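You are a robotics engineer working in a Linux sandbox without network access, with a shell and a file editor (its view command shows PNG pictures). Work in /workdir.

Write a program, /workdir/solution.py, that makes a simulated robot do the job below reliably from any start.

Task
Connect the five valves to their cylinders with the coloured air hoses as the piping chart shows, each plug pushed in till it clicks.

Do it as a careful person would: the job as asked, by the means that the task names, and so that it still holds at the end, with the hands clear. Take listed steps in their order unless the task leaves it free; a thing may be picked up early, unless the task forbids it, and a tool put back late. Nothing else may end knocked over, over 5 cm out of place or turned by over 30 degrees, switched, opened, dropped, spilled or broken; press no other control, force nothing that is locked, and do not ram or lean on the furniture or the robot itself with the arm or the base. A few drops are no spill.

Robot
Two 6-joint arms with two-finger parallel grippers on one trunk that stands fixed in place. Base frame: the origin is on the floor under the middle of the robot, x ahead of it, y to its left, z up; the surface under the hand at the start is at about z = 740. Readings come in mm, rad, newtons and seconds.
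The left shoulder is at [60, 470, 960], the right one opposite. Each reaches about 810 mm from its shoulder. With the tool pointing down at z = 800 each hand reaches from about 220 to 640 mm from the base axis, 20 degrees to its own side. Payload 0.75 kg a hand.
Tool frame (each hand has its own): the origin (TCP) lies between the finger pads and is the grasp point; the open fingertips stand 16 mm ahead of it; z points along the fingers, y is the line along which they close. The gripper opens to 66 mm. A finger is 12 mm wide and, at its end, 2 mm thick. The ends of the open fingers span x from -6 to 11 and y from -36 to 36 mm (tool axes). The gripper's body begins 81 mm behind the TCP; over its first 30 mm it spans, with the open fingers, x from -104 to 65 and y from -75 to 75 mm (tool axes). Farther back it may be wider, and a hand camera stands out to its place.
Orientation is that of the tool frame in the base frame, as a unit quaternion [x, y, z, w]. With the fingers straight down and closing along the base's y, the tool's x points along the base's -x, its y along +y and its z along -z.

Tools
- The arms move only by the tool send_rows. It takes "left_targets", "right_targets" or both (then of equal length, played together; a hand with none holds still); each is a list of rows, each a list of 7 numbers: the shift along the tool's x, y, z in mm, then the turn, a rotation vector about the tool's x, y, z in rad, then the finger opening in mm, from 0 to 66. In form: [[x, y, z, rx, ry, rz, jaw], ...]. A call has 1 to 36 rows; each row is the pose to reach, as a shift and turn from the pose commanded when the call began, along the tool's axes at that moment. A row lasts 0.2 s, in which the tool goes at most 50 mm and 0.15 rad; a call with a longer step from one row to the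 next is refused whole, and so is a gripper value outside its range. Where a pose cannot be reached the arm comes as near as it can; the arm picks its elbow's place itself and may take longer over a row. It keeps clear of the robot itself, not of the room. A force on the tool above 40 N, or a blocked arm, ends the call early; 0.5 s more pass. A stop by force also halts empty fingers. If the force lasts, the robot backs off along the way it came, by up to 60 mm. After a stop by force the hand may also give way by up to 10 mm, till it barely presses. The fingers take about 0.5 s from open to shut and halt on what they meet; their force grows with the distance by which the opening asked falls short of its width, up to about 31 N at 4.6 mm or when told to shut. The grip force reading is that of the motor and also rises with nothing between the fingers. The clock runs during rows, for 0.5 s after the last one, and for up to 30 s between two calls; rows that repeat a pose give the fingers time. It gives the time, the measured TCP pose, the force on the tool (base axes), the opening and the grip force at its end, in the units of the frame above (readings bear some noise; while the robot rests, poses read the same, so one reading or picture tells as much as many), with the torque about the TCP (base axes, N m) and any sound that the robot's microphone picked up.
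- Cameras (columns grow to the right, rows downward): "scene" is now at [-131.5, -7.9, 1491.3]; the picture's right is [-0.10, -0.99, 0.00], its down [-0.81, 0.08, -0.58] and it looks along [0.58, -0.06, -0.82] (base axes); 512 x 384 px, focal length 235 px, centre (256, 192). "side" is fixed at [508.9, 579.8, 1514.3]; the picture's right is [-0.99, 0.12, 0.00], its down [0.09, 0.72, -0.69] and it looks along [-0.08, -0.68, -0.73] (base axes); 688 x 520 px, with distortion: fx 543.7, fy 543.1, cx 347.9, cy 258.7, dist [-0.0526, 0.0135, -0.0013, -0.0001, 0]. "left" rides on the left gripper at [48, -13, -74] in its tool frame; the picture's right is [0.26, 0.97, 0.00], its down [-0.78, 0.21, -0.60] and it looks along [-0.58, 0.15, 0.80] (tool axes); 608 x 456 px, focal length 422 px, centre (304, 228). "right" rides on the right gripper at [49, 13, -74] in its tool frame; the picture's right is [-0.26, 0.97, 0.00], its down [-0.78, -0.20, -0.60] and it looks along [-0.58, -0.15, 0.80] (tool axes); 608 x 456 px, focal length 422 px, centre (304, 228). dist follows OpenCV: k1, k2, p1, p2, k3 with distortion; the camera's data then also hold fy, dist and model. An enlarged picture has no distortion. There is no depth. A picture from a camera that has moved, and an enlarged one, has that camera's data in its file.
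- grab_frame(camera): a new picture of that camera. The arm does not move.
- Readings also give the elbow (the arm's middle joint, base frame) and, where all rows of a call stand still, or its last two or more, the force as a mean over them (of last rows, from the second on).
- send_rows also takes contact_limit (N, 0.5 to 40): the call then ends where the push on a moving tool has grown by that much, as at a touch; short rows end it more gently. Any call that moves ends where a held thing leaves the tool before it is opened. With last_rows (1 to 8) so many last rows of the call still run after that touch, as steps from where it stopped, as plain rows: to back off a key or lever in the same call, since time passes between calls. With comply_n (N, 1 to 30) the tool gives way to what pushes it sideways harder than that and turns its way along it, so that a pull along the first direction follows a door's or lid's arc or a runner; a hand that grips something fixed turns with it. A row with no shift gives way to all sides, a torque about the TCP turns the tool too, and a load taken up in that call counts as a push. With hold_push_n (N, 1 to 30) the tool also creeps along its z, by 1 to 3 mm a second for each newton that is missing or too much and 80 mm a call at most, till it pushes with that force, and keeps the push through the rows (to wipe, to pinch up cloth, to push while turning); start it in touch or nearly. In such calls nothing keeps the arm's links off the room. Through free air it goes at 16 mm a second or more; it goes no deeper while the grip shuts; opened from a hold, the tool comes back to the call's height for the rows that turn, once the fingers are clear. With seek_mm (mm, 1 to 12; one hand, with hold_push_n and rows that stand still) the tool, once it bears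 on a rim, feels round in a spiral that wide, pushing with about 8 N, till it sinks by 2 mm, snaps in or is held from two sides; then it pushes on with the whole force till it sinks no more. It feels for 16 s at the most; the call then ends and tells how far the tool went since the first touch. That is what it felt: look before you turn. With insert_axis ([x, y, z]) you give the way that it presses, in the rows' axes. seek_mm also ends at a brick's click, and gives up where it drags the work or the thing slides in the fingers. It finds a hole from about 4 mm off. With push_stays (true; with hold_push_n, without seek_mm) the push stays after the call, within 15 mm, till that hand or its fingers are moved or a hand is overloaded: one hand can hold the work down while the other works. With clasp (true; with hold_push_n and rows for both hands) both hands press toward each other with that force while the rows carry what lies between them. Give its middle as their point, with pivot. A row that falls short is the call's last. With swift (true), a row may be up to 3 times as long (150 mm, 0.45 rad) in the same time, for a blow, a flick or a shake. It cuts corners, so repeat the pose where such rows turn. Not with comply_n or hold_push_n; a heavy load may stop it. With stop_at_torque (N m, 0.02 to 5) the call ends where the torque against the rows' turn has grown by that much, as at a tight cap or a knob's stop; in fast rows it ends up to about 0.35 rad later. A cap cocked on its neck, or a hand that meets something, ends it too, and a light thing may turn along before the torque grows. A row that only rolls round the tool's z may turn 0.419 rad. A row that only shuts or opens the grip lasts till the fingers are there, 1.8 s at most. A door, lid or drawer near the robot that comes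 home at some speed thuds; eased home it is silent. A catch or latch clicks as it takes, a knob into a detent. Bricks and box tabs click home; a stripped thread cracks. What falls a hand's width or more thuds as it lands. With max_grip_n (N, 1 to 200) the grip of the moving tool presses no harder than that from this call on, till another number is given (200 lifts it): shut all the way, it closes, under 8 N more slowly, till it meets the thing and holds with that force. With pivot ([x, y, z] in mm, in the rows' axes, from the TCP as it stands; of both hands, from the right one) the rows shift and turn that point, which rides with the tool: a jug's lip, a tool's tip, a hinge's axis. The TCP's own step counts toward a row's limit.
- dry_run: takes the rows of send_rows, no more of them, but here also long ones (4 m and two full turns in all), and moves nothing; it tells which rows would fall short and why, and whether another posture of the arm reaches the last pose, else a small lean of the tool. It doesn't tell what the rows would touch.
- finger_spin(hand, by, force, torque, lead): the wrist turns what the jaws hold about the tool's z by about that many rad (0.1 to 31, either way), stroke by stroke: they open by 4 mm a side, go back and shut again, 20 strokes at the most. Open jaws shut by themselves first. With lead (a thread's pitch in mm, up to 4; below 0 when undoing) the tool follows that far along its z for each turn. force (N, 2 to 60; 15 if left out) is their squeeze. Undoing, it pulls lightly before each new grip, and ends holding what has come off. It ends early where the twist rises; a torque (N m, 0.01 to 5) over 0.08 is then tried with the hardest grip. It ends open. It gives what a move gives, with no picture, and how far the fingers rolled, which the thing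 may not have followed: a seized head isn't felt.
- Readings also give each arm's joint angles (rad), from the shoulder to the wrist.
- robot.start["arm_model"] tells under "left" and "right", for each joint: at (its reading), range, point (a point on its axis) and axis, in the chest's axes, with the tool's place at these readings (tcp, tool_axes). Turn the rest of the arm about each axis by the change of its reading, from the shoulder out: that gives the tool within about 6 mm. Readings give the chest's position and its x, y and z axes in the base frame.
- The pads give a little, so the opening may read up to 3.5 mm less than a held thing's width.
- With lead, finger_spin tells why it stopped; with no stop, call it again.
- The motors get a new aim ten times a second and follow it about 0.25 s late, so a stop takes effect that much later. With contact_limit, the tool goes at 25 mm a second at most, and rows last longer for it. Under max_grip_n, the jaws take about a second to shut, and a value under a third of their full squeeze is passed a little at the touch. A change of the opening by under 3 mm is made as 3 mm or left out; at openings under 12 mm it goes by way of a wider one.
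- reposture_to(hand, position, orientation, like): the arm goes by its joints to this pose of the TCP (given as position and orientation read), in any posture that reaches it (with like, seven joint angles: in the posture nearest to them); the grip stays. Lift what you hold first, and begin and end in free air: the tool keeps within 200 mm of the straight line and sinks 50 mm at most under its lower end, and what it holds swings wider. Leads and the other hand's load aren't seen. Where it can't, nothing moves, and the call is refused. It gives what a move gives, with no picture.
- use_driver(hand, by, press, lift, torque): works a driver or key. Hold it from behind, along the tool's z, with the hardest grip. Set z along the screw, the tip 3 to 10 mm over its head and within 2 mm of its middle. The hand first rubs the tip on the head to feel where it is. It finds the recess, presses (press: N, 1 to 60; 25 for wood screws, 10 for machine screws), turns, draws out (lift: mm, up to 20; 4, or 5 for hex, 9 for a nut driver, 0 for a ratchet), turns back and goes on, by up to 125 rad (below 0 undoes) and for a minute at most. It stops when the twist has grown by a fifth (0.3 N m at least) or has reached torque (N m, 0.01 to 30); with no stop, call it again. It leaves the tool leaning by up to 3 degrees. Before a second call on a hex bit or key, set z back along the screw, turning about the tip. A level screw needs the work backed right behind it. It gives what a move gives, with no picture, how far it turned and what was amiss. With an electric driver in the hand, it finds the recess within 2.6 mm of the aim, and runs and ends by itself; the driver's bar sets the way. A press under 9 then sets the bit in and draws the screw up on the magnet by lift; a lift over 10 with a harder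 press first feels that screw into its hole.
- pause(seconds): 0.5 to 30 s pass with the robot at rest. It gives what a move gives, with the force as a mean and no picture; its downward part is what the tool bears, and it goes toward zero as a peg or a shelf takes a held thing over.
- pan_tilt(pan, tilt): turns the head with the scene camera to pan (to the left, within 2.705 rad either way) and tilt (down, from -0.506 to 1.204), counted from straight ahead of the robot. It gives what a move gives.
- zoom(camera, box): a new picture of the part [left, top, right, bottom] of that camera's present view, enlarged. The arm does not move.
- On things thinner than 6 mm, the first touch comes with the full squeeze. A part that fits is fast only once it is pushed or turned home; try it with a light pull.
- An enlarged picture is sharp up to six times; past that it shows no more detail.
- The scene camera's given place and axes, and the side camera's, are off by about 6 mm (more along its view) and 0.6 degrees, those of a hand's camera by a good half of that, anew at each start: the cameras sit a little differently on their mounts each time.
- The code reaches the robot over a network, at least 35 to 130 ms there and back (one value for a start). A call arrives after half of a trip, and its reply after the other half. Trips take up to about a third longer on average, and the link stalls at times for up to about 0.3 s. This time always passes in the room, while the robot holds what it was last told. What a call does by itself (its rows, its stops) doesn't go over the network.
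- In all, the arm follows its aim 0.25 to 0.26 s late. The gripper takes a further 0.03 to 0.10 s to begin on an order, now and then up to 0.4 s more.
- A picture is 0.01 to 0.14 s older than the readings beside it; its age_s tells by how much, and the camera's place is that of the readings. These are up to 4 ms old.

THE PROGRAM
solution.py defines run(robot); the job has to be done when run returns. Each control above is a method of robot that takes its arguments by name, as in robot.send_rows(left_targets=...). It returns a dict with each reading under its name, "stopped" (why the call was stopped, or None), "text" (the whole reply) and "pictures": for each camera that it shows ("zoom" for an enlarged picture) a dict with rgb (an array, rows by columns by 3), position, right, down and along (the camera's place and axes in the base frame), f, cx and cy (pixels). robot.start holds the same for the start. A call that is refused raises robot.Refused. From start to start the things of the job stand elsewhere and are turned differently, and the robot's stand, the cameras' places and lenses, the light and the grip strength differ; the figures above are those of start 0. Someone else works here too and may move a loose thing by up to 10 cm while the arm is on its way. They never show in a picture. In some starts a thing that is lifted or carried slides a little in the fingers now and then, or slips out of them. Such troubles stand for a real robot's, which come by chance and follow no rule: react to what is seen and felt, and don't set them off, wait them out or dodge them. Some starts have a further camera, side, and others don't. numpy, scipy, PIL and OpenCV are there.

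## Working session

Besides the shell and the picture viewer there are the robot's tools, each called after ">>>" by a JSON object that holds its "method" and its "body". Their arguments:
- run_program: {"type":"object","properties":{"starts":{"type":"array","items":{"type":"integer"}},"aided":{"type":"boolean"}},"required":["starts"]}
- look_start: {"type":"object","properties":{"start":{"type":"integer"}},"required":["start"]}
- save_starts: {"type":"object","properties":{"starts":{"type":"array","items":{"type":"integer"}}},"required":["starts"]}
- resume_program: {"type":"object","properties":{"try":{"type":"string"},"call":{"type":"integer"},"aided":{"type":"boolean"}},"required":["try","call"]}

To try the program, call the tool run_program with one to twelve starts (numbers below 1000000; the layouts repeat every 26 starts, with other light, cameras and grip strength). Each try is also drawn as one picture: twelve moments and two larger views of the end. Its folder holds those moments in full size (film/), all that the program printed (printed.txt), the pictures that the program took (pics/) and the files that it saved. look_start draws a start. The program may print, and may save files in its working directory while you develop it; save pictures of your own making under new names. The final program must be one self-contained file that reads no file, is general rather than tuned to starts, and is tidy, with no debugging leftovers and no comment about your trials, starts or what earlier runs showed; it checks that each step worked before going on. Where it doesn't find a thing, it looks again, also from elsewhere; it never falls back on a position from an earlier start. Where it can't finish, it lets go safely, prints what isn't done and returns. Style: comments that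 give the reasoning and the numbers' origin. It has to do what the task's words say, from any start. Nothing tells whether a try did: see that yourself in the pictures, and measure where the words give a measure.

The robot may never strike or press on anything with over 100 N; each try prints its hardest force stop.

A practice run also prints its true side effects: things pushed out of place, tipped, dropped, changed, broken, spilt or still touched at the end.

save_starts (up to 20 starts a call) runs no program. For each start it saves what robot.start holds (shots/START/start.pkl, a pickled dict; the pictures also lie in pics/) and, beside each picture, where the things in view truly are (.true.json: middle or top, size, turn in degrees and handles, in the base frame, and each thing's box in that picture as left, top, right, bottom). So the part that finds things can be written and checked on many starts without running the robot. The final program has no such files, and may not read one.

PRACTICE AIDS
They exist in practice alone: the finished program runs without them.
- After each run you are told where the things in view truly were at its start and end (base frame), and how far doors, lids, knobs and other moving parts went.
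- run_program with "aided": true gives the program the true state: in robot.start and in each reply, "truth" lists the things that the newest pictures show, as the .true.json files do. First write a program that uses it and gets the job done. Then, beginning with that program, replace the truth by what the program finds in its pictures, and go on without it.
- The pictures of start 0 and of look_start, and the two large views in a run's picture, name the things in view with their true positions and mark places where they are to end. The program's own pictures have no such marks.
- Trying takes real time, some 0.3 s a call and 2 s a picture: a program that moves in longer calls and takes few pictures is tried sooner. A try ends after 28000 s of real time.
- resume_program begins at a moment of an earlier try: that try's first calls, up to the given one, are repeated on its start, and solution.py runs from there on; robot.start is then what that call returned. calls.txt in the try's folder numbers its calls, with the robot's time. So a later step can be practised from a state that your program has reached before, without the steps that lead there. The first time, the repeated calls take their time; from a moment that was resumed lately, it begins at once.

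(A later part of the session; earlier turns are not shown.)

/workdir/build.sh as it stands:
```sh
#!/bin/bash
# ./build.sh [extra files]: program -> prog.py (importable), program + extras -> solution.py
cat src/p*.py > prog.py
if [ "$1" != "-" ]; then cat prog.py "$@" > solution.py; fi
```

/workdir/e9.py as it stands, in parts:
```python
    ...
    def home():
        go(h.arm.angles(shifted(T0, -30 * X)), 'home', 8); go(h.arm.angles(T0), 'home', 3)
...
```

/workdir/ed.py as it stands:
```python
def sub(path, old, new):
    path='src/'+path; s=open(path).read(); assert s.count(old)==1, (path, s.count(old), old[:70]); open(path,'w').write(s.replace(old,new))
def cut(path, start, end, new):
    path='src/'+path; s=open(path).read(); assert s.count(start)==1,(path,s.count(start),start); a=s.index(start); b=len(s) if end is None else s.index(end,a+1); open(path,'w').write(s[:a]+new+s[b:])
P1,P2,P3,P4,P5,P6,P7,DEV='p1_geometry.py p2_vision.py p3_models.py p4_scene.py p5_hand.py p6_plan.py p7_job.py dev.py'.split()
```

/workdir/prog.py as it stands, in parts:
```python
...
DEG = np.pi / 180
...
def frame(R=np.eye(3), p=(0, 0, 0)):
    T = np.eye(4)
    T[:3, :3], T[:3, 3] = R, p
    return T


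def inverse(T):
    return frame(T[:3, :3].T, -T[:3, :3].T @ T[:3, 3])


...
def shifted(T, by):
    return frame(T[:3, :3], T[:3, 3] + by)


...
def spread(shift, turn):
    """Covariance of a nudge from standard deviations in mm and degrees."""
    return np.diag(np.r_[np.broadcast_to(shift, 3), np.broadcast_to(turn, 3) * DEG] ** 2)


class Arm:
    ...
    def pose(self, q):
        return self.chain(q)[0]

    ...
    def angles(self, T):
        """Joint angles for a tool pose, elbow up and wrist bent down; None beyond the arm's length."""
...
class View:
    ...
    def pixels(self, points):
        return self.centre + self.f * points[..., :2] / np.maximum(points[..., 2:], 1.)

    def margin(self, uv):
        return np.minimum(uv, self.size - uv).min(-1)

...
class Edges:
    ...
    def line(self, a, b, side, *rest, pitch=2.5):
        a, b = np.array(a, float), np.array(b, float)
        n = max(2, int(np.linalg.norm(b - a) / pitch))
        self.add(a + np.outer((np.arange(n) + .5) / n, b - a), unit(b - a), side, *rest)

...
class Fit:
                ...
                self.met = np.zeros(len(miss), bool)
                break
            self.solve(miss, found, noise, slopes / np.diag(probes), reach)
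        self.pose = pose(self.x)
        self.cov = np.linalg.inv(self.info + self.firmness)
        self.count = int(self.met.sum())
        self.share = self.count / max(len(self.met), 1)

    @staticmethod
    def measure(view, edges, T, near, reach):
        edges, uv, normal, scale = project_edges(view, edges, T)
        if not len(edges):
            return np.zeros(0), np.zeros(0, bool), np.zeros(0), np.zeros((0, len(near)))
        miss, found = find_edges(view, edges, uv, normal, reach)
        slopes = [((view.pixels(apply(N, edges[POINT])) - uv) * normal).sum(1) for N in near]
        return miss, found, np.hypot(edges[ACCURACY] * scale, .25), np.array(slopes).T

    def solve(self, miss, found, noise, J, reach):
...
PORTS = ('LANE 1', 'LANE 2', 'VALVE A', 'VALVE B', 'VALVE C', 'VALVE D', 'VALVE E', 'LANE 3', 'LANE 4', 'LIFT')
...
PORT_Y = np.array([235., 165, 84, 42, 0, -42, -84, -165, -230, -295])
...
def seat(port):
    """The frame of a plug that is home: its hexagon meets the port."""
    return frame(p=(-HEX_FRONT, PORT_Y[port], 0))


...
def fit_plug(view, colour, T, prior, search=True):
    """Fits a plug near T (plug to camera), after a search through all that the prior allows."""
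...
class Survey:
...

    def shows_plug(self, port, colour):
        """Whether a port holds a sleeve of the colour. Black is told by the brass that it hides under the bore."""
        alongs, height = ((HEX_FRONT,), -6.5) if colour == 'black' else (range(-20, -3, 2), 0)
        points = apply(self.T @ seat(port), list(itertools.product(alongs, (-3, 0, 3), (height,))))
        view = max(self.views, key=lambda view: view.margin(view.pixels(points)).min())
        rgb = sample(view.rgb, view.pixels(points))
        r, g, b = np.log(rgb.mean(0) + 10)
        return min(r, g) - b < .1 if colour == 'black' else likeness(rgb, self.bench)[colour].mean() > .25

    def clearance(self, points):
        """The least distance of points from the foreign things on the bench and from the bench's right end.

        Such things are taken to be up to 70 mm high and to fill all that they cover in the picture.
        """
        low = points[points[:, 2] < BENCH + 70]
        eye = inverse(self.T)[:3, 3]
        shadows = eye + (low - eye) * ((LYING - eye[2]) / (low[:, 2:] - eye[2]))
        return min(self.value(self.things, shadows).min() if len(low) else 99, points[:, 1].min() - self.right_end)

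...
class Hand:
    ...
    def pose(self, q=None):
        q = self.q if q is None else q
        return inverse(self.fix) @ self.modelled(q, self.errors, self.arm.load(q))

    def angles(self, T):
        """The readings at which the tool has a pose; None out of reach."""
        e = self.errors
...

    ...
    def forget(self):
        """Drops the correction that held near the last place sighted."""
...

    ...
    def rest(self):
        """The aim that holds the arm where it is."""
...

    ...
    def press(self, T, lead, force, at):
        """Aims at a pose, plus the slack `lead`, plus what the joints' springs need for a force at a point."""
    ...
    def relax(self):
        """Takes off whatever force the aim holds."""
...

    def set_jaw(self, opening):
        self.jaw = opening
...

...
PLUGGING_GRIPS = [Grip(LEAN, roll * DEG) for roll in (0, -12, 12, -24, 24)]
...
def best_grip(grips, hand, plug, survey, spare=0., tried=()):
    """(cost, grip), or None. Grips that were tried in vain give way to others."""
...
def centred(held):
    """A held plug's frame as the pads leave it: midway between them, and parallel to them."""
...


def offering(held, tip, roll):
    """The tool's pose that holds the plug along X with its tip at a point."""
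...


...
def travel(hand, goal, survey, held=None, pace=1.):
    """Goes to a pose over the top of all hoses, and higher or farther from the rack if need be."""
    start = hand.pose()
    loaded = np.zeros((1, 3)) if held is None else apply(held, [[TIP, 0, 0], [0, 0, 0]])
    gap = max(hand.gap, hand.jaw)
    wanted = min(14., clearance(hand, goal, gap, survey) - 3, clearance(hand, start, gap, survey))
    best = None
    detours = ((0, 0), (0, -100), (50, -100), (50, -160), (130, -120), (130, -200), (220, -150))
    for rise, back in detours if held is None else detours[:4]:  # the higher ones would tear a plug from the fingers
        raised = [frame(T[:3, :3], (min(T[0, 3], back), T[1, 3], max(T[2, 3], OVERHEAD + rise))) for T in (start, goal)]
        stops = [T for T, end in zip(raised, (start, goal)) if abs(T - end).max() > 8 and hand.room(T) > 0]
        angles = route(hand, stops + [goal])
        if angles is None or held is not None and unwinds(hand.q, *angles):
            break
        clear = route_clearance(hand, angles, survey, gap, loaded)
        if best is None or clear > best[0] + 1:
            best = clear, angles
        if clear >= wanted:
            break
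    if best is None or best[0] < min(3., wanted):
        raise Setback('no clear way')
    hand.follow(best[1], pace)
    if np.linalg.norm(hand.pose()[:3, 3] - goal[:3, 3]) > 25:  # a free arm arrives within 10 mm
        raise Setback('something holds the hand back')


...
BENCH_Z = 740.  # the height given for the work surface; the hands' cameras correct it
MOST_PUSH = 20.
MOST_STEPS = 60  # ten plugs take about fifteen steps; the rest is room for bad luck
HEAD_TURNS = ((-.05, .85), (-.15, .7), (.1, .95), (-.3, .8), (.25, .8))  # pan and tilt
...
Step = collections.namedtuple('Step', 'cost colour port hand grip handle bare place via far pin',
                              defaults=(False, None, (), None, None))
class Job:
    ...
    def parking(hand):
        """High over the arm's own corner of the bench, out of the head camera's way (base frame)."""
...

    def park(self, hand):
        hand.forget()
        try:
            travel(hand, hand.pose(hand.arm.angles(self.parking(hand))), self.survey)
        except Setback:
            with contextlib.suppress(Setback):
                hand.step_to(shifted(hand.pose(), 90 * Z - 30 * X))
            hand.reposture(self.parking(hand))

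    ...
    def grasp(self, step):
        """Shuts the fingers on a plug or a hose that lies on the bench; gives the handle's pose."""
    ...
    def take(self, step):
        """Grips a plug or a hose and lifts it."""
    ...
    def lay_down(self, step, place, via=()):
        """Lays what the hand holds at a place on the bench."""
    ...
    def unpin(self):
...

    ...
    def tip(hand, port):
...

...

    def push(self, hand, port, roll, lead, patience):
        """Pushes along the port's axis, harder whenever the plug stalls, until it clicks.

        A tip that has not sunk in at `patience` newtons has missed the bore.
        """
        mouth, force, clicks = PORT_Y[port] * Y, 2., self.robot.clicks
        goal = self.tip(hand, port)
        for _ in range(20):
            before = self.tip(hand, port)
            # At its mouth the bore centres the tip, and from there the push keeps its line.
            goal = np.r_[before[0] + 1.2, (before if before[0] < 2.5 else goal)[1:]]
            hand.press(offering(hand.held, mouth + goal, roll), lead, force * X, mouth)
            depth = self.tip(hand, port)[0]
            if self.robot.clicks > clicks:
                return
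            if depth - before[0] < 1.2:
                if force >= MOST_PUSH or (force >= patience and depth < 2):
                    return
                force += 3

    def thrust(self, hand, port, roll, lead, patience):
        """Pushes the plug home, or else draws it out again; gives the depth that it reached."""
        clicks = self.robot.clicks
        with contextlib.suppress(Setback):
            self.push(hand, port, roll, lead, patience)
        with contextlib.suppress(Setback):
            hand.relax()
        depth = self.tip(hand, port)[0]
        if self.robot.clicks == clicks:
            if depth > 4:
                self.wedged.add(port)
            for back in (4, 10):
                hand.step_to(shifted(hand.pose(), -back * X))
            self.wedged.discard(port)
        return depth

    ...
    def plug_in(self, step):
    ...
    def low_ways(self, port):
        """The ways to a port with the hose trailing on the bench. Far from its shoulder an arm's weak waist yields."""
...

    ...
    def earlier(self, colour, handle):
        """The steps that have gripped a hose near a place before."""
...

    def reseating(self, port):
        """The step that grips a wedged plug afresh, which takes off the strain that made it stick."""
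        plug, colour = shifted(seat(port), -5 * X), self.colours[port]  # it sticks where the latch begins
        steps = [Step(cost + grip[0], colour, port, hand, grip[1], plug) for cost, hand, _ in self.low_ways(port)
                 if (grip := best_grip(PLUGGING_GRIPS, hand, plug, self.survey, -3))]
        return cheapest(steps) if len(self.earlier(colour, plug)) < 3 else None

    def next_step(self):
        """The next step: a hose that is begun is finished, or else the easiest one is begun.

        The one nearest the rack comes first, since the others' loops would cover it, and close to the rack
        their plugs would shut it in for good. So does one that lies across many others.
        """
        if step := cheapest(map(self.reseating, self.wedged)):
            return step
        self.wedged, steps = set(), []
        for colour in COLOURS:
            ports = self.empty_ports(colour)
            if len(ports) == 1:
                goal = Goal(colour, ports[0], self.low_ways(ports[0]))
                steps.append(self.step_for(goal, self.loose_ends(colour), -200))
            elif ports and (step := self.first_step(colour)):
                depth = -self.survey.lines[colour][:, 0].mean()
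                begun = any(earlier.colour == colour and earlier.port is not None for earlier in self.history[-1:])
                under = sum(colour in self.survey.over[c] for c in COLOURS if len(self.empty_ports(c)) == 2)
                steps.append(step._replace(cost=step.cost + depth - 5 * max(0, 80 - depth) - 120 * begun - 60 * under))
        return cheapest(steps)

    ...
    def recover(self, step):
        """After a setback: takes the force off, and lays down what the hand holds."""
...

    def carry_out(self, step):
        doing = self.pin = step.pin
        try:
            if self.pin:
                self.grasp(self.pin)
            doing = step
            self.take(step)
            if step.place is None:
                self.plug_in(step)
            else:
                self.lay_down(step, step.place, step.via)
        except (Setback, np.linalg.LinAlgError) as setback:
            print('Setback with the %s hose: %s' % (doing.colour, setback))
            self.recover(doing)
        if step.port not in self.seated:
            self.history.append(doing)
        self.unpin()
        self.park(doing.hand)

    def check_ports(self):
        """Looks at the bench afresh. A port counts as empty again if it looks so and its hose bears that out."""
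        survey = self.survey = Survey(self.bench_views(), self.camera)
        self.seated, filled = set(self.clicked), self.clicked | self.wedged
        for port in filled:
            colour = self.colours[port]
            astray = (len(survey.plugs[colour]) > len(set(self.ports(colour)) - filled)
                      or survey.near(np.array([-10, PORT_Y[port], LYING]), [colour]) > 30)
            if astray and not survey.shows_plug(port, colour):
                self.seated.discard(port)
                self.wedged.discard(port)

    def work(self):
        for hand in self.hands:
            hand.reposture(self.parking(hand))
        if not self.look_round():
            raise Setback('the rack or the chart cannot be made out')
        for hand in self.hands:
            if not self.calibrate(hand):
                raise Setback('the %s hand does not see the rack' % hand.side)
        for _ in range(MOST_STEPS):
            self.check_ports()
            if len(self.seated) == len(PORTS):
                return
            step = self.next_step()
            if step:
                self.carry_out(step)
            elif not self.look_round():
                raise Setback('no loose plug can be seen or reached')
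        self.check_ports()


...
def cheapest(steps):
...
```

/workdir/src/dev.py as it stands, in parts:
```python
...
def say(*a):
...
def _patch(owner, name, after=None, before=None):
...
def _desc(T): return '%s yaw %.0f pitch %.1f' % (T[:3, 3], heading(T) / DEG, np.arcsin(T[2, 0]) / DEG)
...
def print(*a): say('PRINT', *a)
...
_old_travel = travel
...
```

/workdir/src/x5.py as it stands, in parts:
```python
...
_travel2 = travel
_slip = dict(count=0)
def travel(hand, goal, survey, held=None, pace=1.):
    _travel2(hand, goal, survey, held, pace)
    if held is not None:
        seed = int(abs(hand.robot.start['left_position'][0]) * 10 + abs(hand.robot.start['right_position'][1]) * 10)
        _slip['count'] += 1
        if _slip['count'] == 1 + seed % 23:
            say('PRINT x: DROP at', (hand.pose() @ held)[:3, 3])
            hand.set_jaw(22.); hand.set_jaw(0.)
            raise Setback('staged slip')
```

View /workdir/v/a.png

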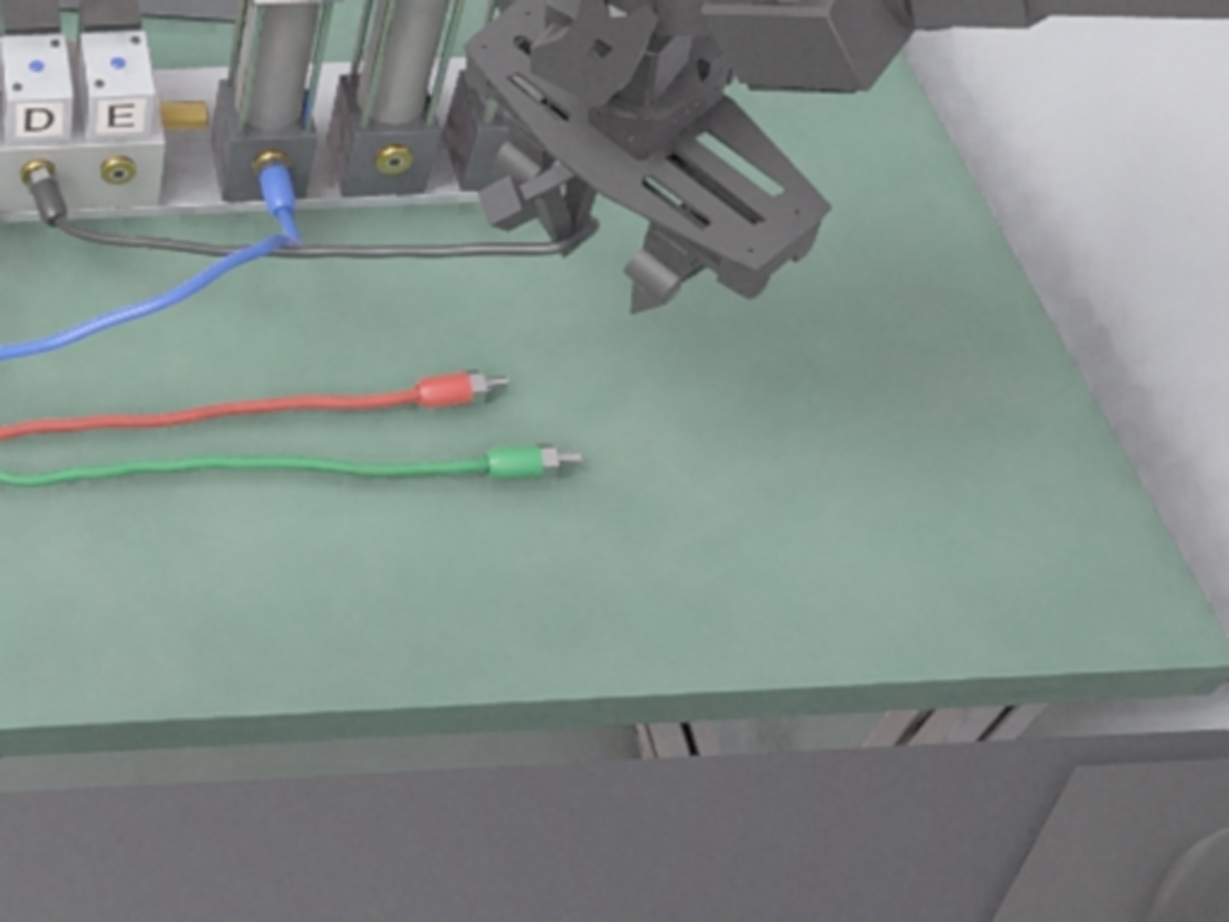

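```bash
cd /workdir && cp -r src old/src_036 && cat ed.py && cat > e1.py <<'EOF'
from ed import *
sub(P6,'''def travel(hand, goal, survey, held=None, pace=1.):
    """Goes to a pose over the top of all hoses, and higher or farther from the rack if need be."""''','''def travel(hand, goal, survey, held=None, pace=1., high=False):
    """Goes to a pose over the top of all hoses, and higher or farther from the rack if told to or if need be."""''')
sub(P6,'''    detours = ((0, 0), (0, -100), (50, -100), (50, -160), (130, -120), (130, -200), (220, -150))
    for rise, back in detours if held is None else detours[:4]:  # the higher ones would tear a plug from the fingers
''','''    low, lofty = ((0, 0), (0, -100), (50, -100), (50, -160)), ((130, -120), (130, -200), (220, -150))
    for rise, back in low * (not high) + lofty * (held is None):  # the lofty ones would tear a plug from the fingers
''')
sub(P7,'''    def park(self, hand):
        hand.forget()
        try:
            travel(hand, hand.pose(hand.arm.angles(self.parking(hand))), self.survey)
''','''    def park(self, hand):
        """Opens wide and rises before it turns, so that a hose that clings to a finger drops off."""
        hand.forget()
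        try:
            hand.set_jaw(60.)
            travel(hand, hand.pose(hand.arm.angles(self.parking(hand))), self.survey, high=True)
''')
cut(P7,'''    def push(self, hand, port, roll, lead, patience):''','''    def thrust(self''','''    def push(self, hand, port, roll, lead, patience, most=MOST_PUSH):
        """Pushes along the port's axis, harder whenever the plug stalls, until it clicks.

        A tip that has not sunk in at `patience` newtons has missed the bore. The latch takes
        up to 3 mm short of the port's face, so one more push follows the click.
        """
        mouth, force, clicks = PORT_Y[port] * Y, 2., self.robot.clicks
        goal = self.tip(hand, port)
        for _ in range(21):
            before, clicked = self.tip(hand, port), self.robot.clicks > clicks
            # At its mouth the bore centres the tip, and from there the push keeps its line.
            goal = np.r_[before[0] + 1.2, (before if before[0] < 2.5 else goal)[1:]]
            hand.press(offering(hand.held, mouth + goal, roll), lead, (FIRM_PUSH if clicked else force) * X, mouth)
            depth = self.tip(hand, port)[0]
            if clicked:
                return
            if depth - before[0] < 1.2 and self.robot.clicks == clicks:
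                if force >= most or (force >= patience and depth < 2):
                    return
                force += 3

''')
sub(P7,'''MOST_PUSH = 20.
''','''# Pushes in N as the joints' springs are set for them; with friction the largest reads close to the robot's 40 N stop.
FIRM_PUSH, MOST_PUSH = 14., 20.
''')
sub(P7,'''    @staticmethod
    def leave_port(hand):''','''    def press_home(self, step):
        """Pushes a latched plug up to the port's face again, harder each time. It is never pulled."""
        hand, place = step.hand, self.grasp(step)[:3, 3]
        hand.held = centred(inverse(hand.pose()) @ frame(p=place))
        most = min(FIRM_PUSH + 3 * len(self.earlier(step.colour, step.handle)), MOST_PUSH)
        self.push(hand, step.port, step.grip.roll, hand.aim - hand.q, most, most)
        hand.relax()
        self.leave_port(hand)

    @staticmethod
    def leave_port(hand):''')
cut(P7,'''    def reseating(self, port):''','''    def next_step(self''','''    def regripping(self, port, short):
        """The step that grips a plug afresh which stands so many mm short of home; three tries are allowed."""
        plug, colour = shifted(seat(port), -short * X), self.colours[port]
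        steps = [Step(cost + grip[0], colour, port, hand, grip[1], plug) for cost, hand, _ in self.low_ways(port)
                 if (grip := best_grip(PLUGGING_GRIPS, hand, plug, self.survey, -3))]
        return cheapest(steps) if len(self.earlier(colour, plug)) < 3 else None

    def standing_out(self):
        """The ports whose plug is not quite home, with the mm that it lacks; a pull on its hose does that.

        The head camera tells it to 0.3 mm once the error that all ten have in common is taken off.
        """
        depths = [self.survey.plug_depth(port, colour) for port, colour in enumerate(self.colours)]
        return {port: short for port, short in enumerate(np.median(depths) - depths) if short > 1.1}

''')
sub(P7,'''        if step := cheapest(map(self.reseating, self.wedged)):
            return step
''','''        if len(self.seated) == len(PORTS):
            return cheapest(itertools.starmap(self.regripping, self.standing_out().items()))
        # A plug wedges where the latch begins, 5 mm short. A new grip takes off the strain that made it stick.
        if step := cheapest(self.regripping(port, 5) for port in self.wedged):
            return step
''')
cut(P7,'''    def carry_out(self, step):''','''    def check_ports(self''','''    def carry_out(self, step):
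        doing, self.pin, seated = step.pin, step.pin, len(self.seated)
        try:
            if self.pin:
                self.grasp(self.pin)
            doing = step
            if step.port in self.seated:
                self.press_home(step)
            elif step.place is None:
                self.take(step)
                self.plug_in(step)
            else:
                self.take(step)
                self.lay_down(step, step.place, step.via)
        except (Setback, np.linalg.LinAlgError) as setback:
            print('Setback with the %s hose: %s' % (doing.colour, setback))
            self.recover(doing)
        if len(self.seated) == seated:
            self.history.append(doing)
        self.unpin()
        self.park(doing.hand)

''')
sub(P7,'''            if len(self.seated) == len(PORTS):
                return
            step = self.next_step()
            if step:
                self.carry_out(step)
            elif not''','''            if step := self.next_step():
                self.carry_out(step)
            elif len(self.seated) == len(PORTS):
                return
            elif not''')
sub(P4,'''    def clearance(self, points):''','''    def plug_depth(self, port, colour):
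        """How much deeper than home (mm) the plug in a port seems to sit."""
        T = self.T @ seat(port)
        return fit_plug(self.best_view(T[None, :3, 3]), colour, T, spread([2.5, .4, .3], [40, .5, .5])).x[0]

    def clearance(self, points):''')
sub(P4,'''    def shows_plug(self, port, colour):''','''    def best_view(self, points):
        """The picture that has some points (camera frame) farthest from its border."""
        return max(self.views, key=lambda view: view.margin(view.pixels(points)).min())

    def shows_plug(self, port, colour):''')
sub(P4,'''        view = max(self.views, key=lambda view: view.margin(view.pixels(points)).min())
        rgb =''','''        view = self.best_view(points)
        rgb =''')
EOF
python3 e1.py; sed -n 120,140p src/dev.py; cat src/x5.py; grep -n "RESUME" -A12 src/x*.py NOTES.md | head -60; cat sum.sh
```

```text
def sub(path, old, new):
    path='src/'+path; s=open(path).read(); assert s.count(old)==1, (path, s.count(old), old[:70]); open(path,'w').write(s.replace(old,new))
def cut(path, start, end, new):
    path='src/'+path; s=open(path).read(); assert s.count(start)==1,(path,s.count(start),start); a=s.index(start); b=len(s) if end is None else s.index(end,a+1); open(path,'w').write(s[:a]+new+s[b:])
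P1,P2,P3,P4,P5,P6,P7,DEV='p1_geometry.py p2_vision.py p3_models.py p4_scene.py p5_hand.py p6_plan.py p7_job.py dev.py'.split()
def travel(hand, goal, survey, held=None, pace=1.):
    _old_travel(hand, goal, survey, held, pace)
    if held is not None: say('  carried', (hand.pose() @ held)[:3, 3], 'err', hand.pose()[:3, 3] - goal[:3, 3], 'F', np.array(hand.reply[hand.side + '_wrist_force']))
MOST_STEPS = 40
# staged slips: the plug is let fall once on a chosen leg of a carry
_travel2 = travel
_slip = dict(count=0)
def travel(hand, goal, survey, held=None, pace=1.):
    _travel2(hand, goal, survey, held, pace)
    if held is not None:
        seed = int(abs(hand.robot.start['left_position'][0]) * 10 + abs(hand.robot.start['right_position'][1]) * 10)
        _slip['count'] += 1
        if _slip['count'] == 1 + seed % 23:
            say('PRINT x: DROP at', (hand.pose() @ held)[:3, 3])
            hand.set_jaw(22.); hand.set_jaw(0.)
            raise Setback('staged slip')
src/x3.py:2:def RESUME(job): job.clicked.add(5)
#!/bin/bash
# one line per step
python3 - "$@" <<'PY'
import sys,re
for run in sys.argv[1:]:
    print('==',run);cur=''
    for l in open(run+'/dev.txt'):
        m=re.match(r'\[(\d+) \d+s\] +(.*)',l)
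        if not m: continue
        n,t=m.groups();t=re.sub(r'(-?\d+)\.\d*',r'\1',t) if 'crowd' not in t else t;t=re.sub(r' +',' ',t).replace('[ ','[').replace(' ]',']')
        if t.startswith('TAKE'):
            if cur: print(cur)
            t=re.sub(r'(-?\d+)\.\d*([ \]])',r'\1\2',t.split('crowd')[0])+'cr'+t.split('crowd')[1]
            cur=n+' '+re.sub(r' pitch \S+| -3[01]\]',lambda m:']' if ']' in m.group() else '',t[5:]).replace('VALVE ','').replace('LANE ','L').replace('lean ','l').replace('roll ','r').replace('yaw ','').replace('left','L').replace('right','R').replace('cost ','c')
        elif t.startswith('PIN'): cur+='\n  '+t[:70]
        elif t.startswith('LAY'): cur+=' '+re.sub(r' pitch \S+| -3\d\]',lambda m:']' if ']' in m.group() else '',t).replace('yaw ','')
        elif t.startswith('PLUG'): cur+=' PLUG'+(' far'+t.split('far')[1].replace(' -31','') if 'None' not in t else '')
        elif t.startswith('push'): cur+=' +' if 'True' in t else ' x'
        elif t.startswith('PRINT'): cur+=' !'+t.split(': ',1)[-1][:45]
        elif t.startswith('STOPPED'): cur+=' STOP'
        elif t.startswith('SEATED'): cur+=' OK'
        elif 'heard' in t and 'snap' not in t: cur+=' <'+t[:30]+'>'
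    print(cur)
PY
```

```bash
cd /workdir && cat > e2.py <<'EOF'
from ed import *
sub(DEV,'''def travel(hand, goal, survey, held=None, pace=1.):
    _old_travel(hand, goal, survey, held, pace)
''','''def travel(hand, goal, survey, held=None, pace=1., high=False):
    _old_travel(hand, goal, survey, held, pace, high)
''')
sub(DEV,'''MOST_STEPS = 40''','''MOST_STEPS = 40
_patch(Job, 'press_home', lambda *a: say('SEATED'), lambda job, s: (say('TAKE', s.hand.side, s.colour, PORTS[s.port], _desc(s.handle), 'lean %.0f roll %.0f' % (s.grip.lean / DEG, s.grip.roll / DEG), 'HOME crowd 0 cost %.0f' % s.cost), STATE.update(port=s.port)))
_patch(Job, 'standing_out', lambda out, job: say('PRINT x: out', {p: round(float(v), 1) for p, v in out.items()}) or say('DEPTHS', np.array([job.survey.plug_depth(p, c) for p, c in enumerate(job.colours)])))
_patch(Hand, 'reposture', None, lambda hand, T: STATE['n'] > 3 and say('PRINT x: reposture'))''')
sub('x5.py','pace=1.):\n    _travel2(hand, goal, survey, held, pace)','pace=1., high=False):\n    _travel2(hand, goal, survey, held, pace, high)')
sub(P7,'''            elif len(self.seated) == len(PORTS):
                return
''','''            elif len(self.seated) == len(PORTS):
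                for port, short in self.standing_out().items():
                    print('The plug in %s has clicked, but stays %.0f mm short of home.' % (PORTS[port], short))
                return
''')
EOF
python3 e2.py
cat > src/x6.py <<'EOF'
# staged pulls: three plugs of each start are drawn back against their latch after the click
_thrust = Job.thrust
def thrust(job, hand, port, roll, lead, patience):
    clicks = job.robot.clicks
    depth = _thrust(job, hand, port, roll, lead, patience)
    seed = int(abs(hand.robot.start['left_position'][0]) * 10 + abs(hand.robot.start['right_position'][1]) * 10)
    if job.robot.clicks > clicks and (port + seed) % 10 in (0, 3, 7):
        mouth = PORT_Y[port] * Y; tip = job.tip(hand, port)
        with contextlib.suppress(Setback):
            hand.press(offering(hand.held, mouth + tip - 3 * X, roll), hand.rest() - hand.q, -10 * X, mouth)
            hand.relax()
        say('PRINT x: PULL %.0f' % (10 * (job.tip(hand, port) - tip)[0]))
    return depth
Job.thrust = thrust
EOF
cat src/dev.py src/x6.py > v/dev6.py; ./build.sh v/dev6.py; python3 -c "import solution"
```

```text
(no output)
```

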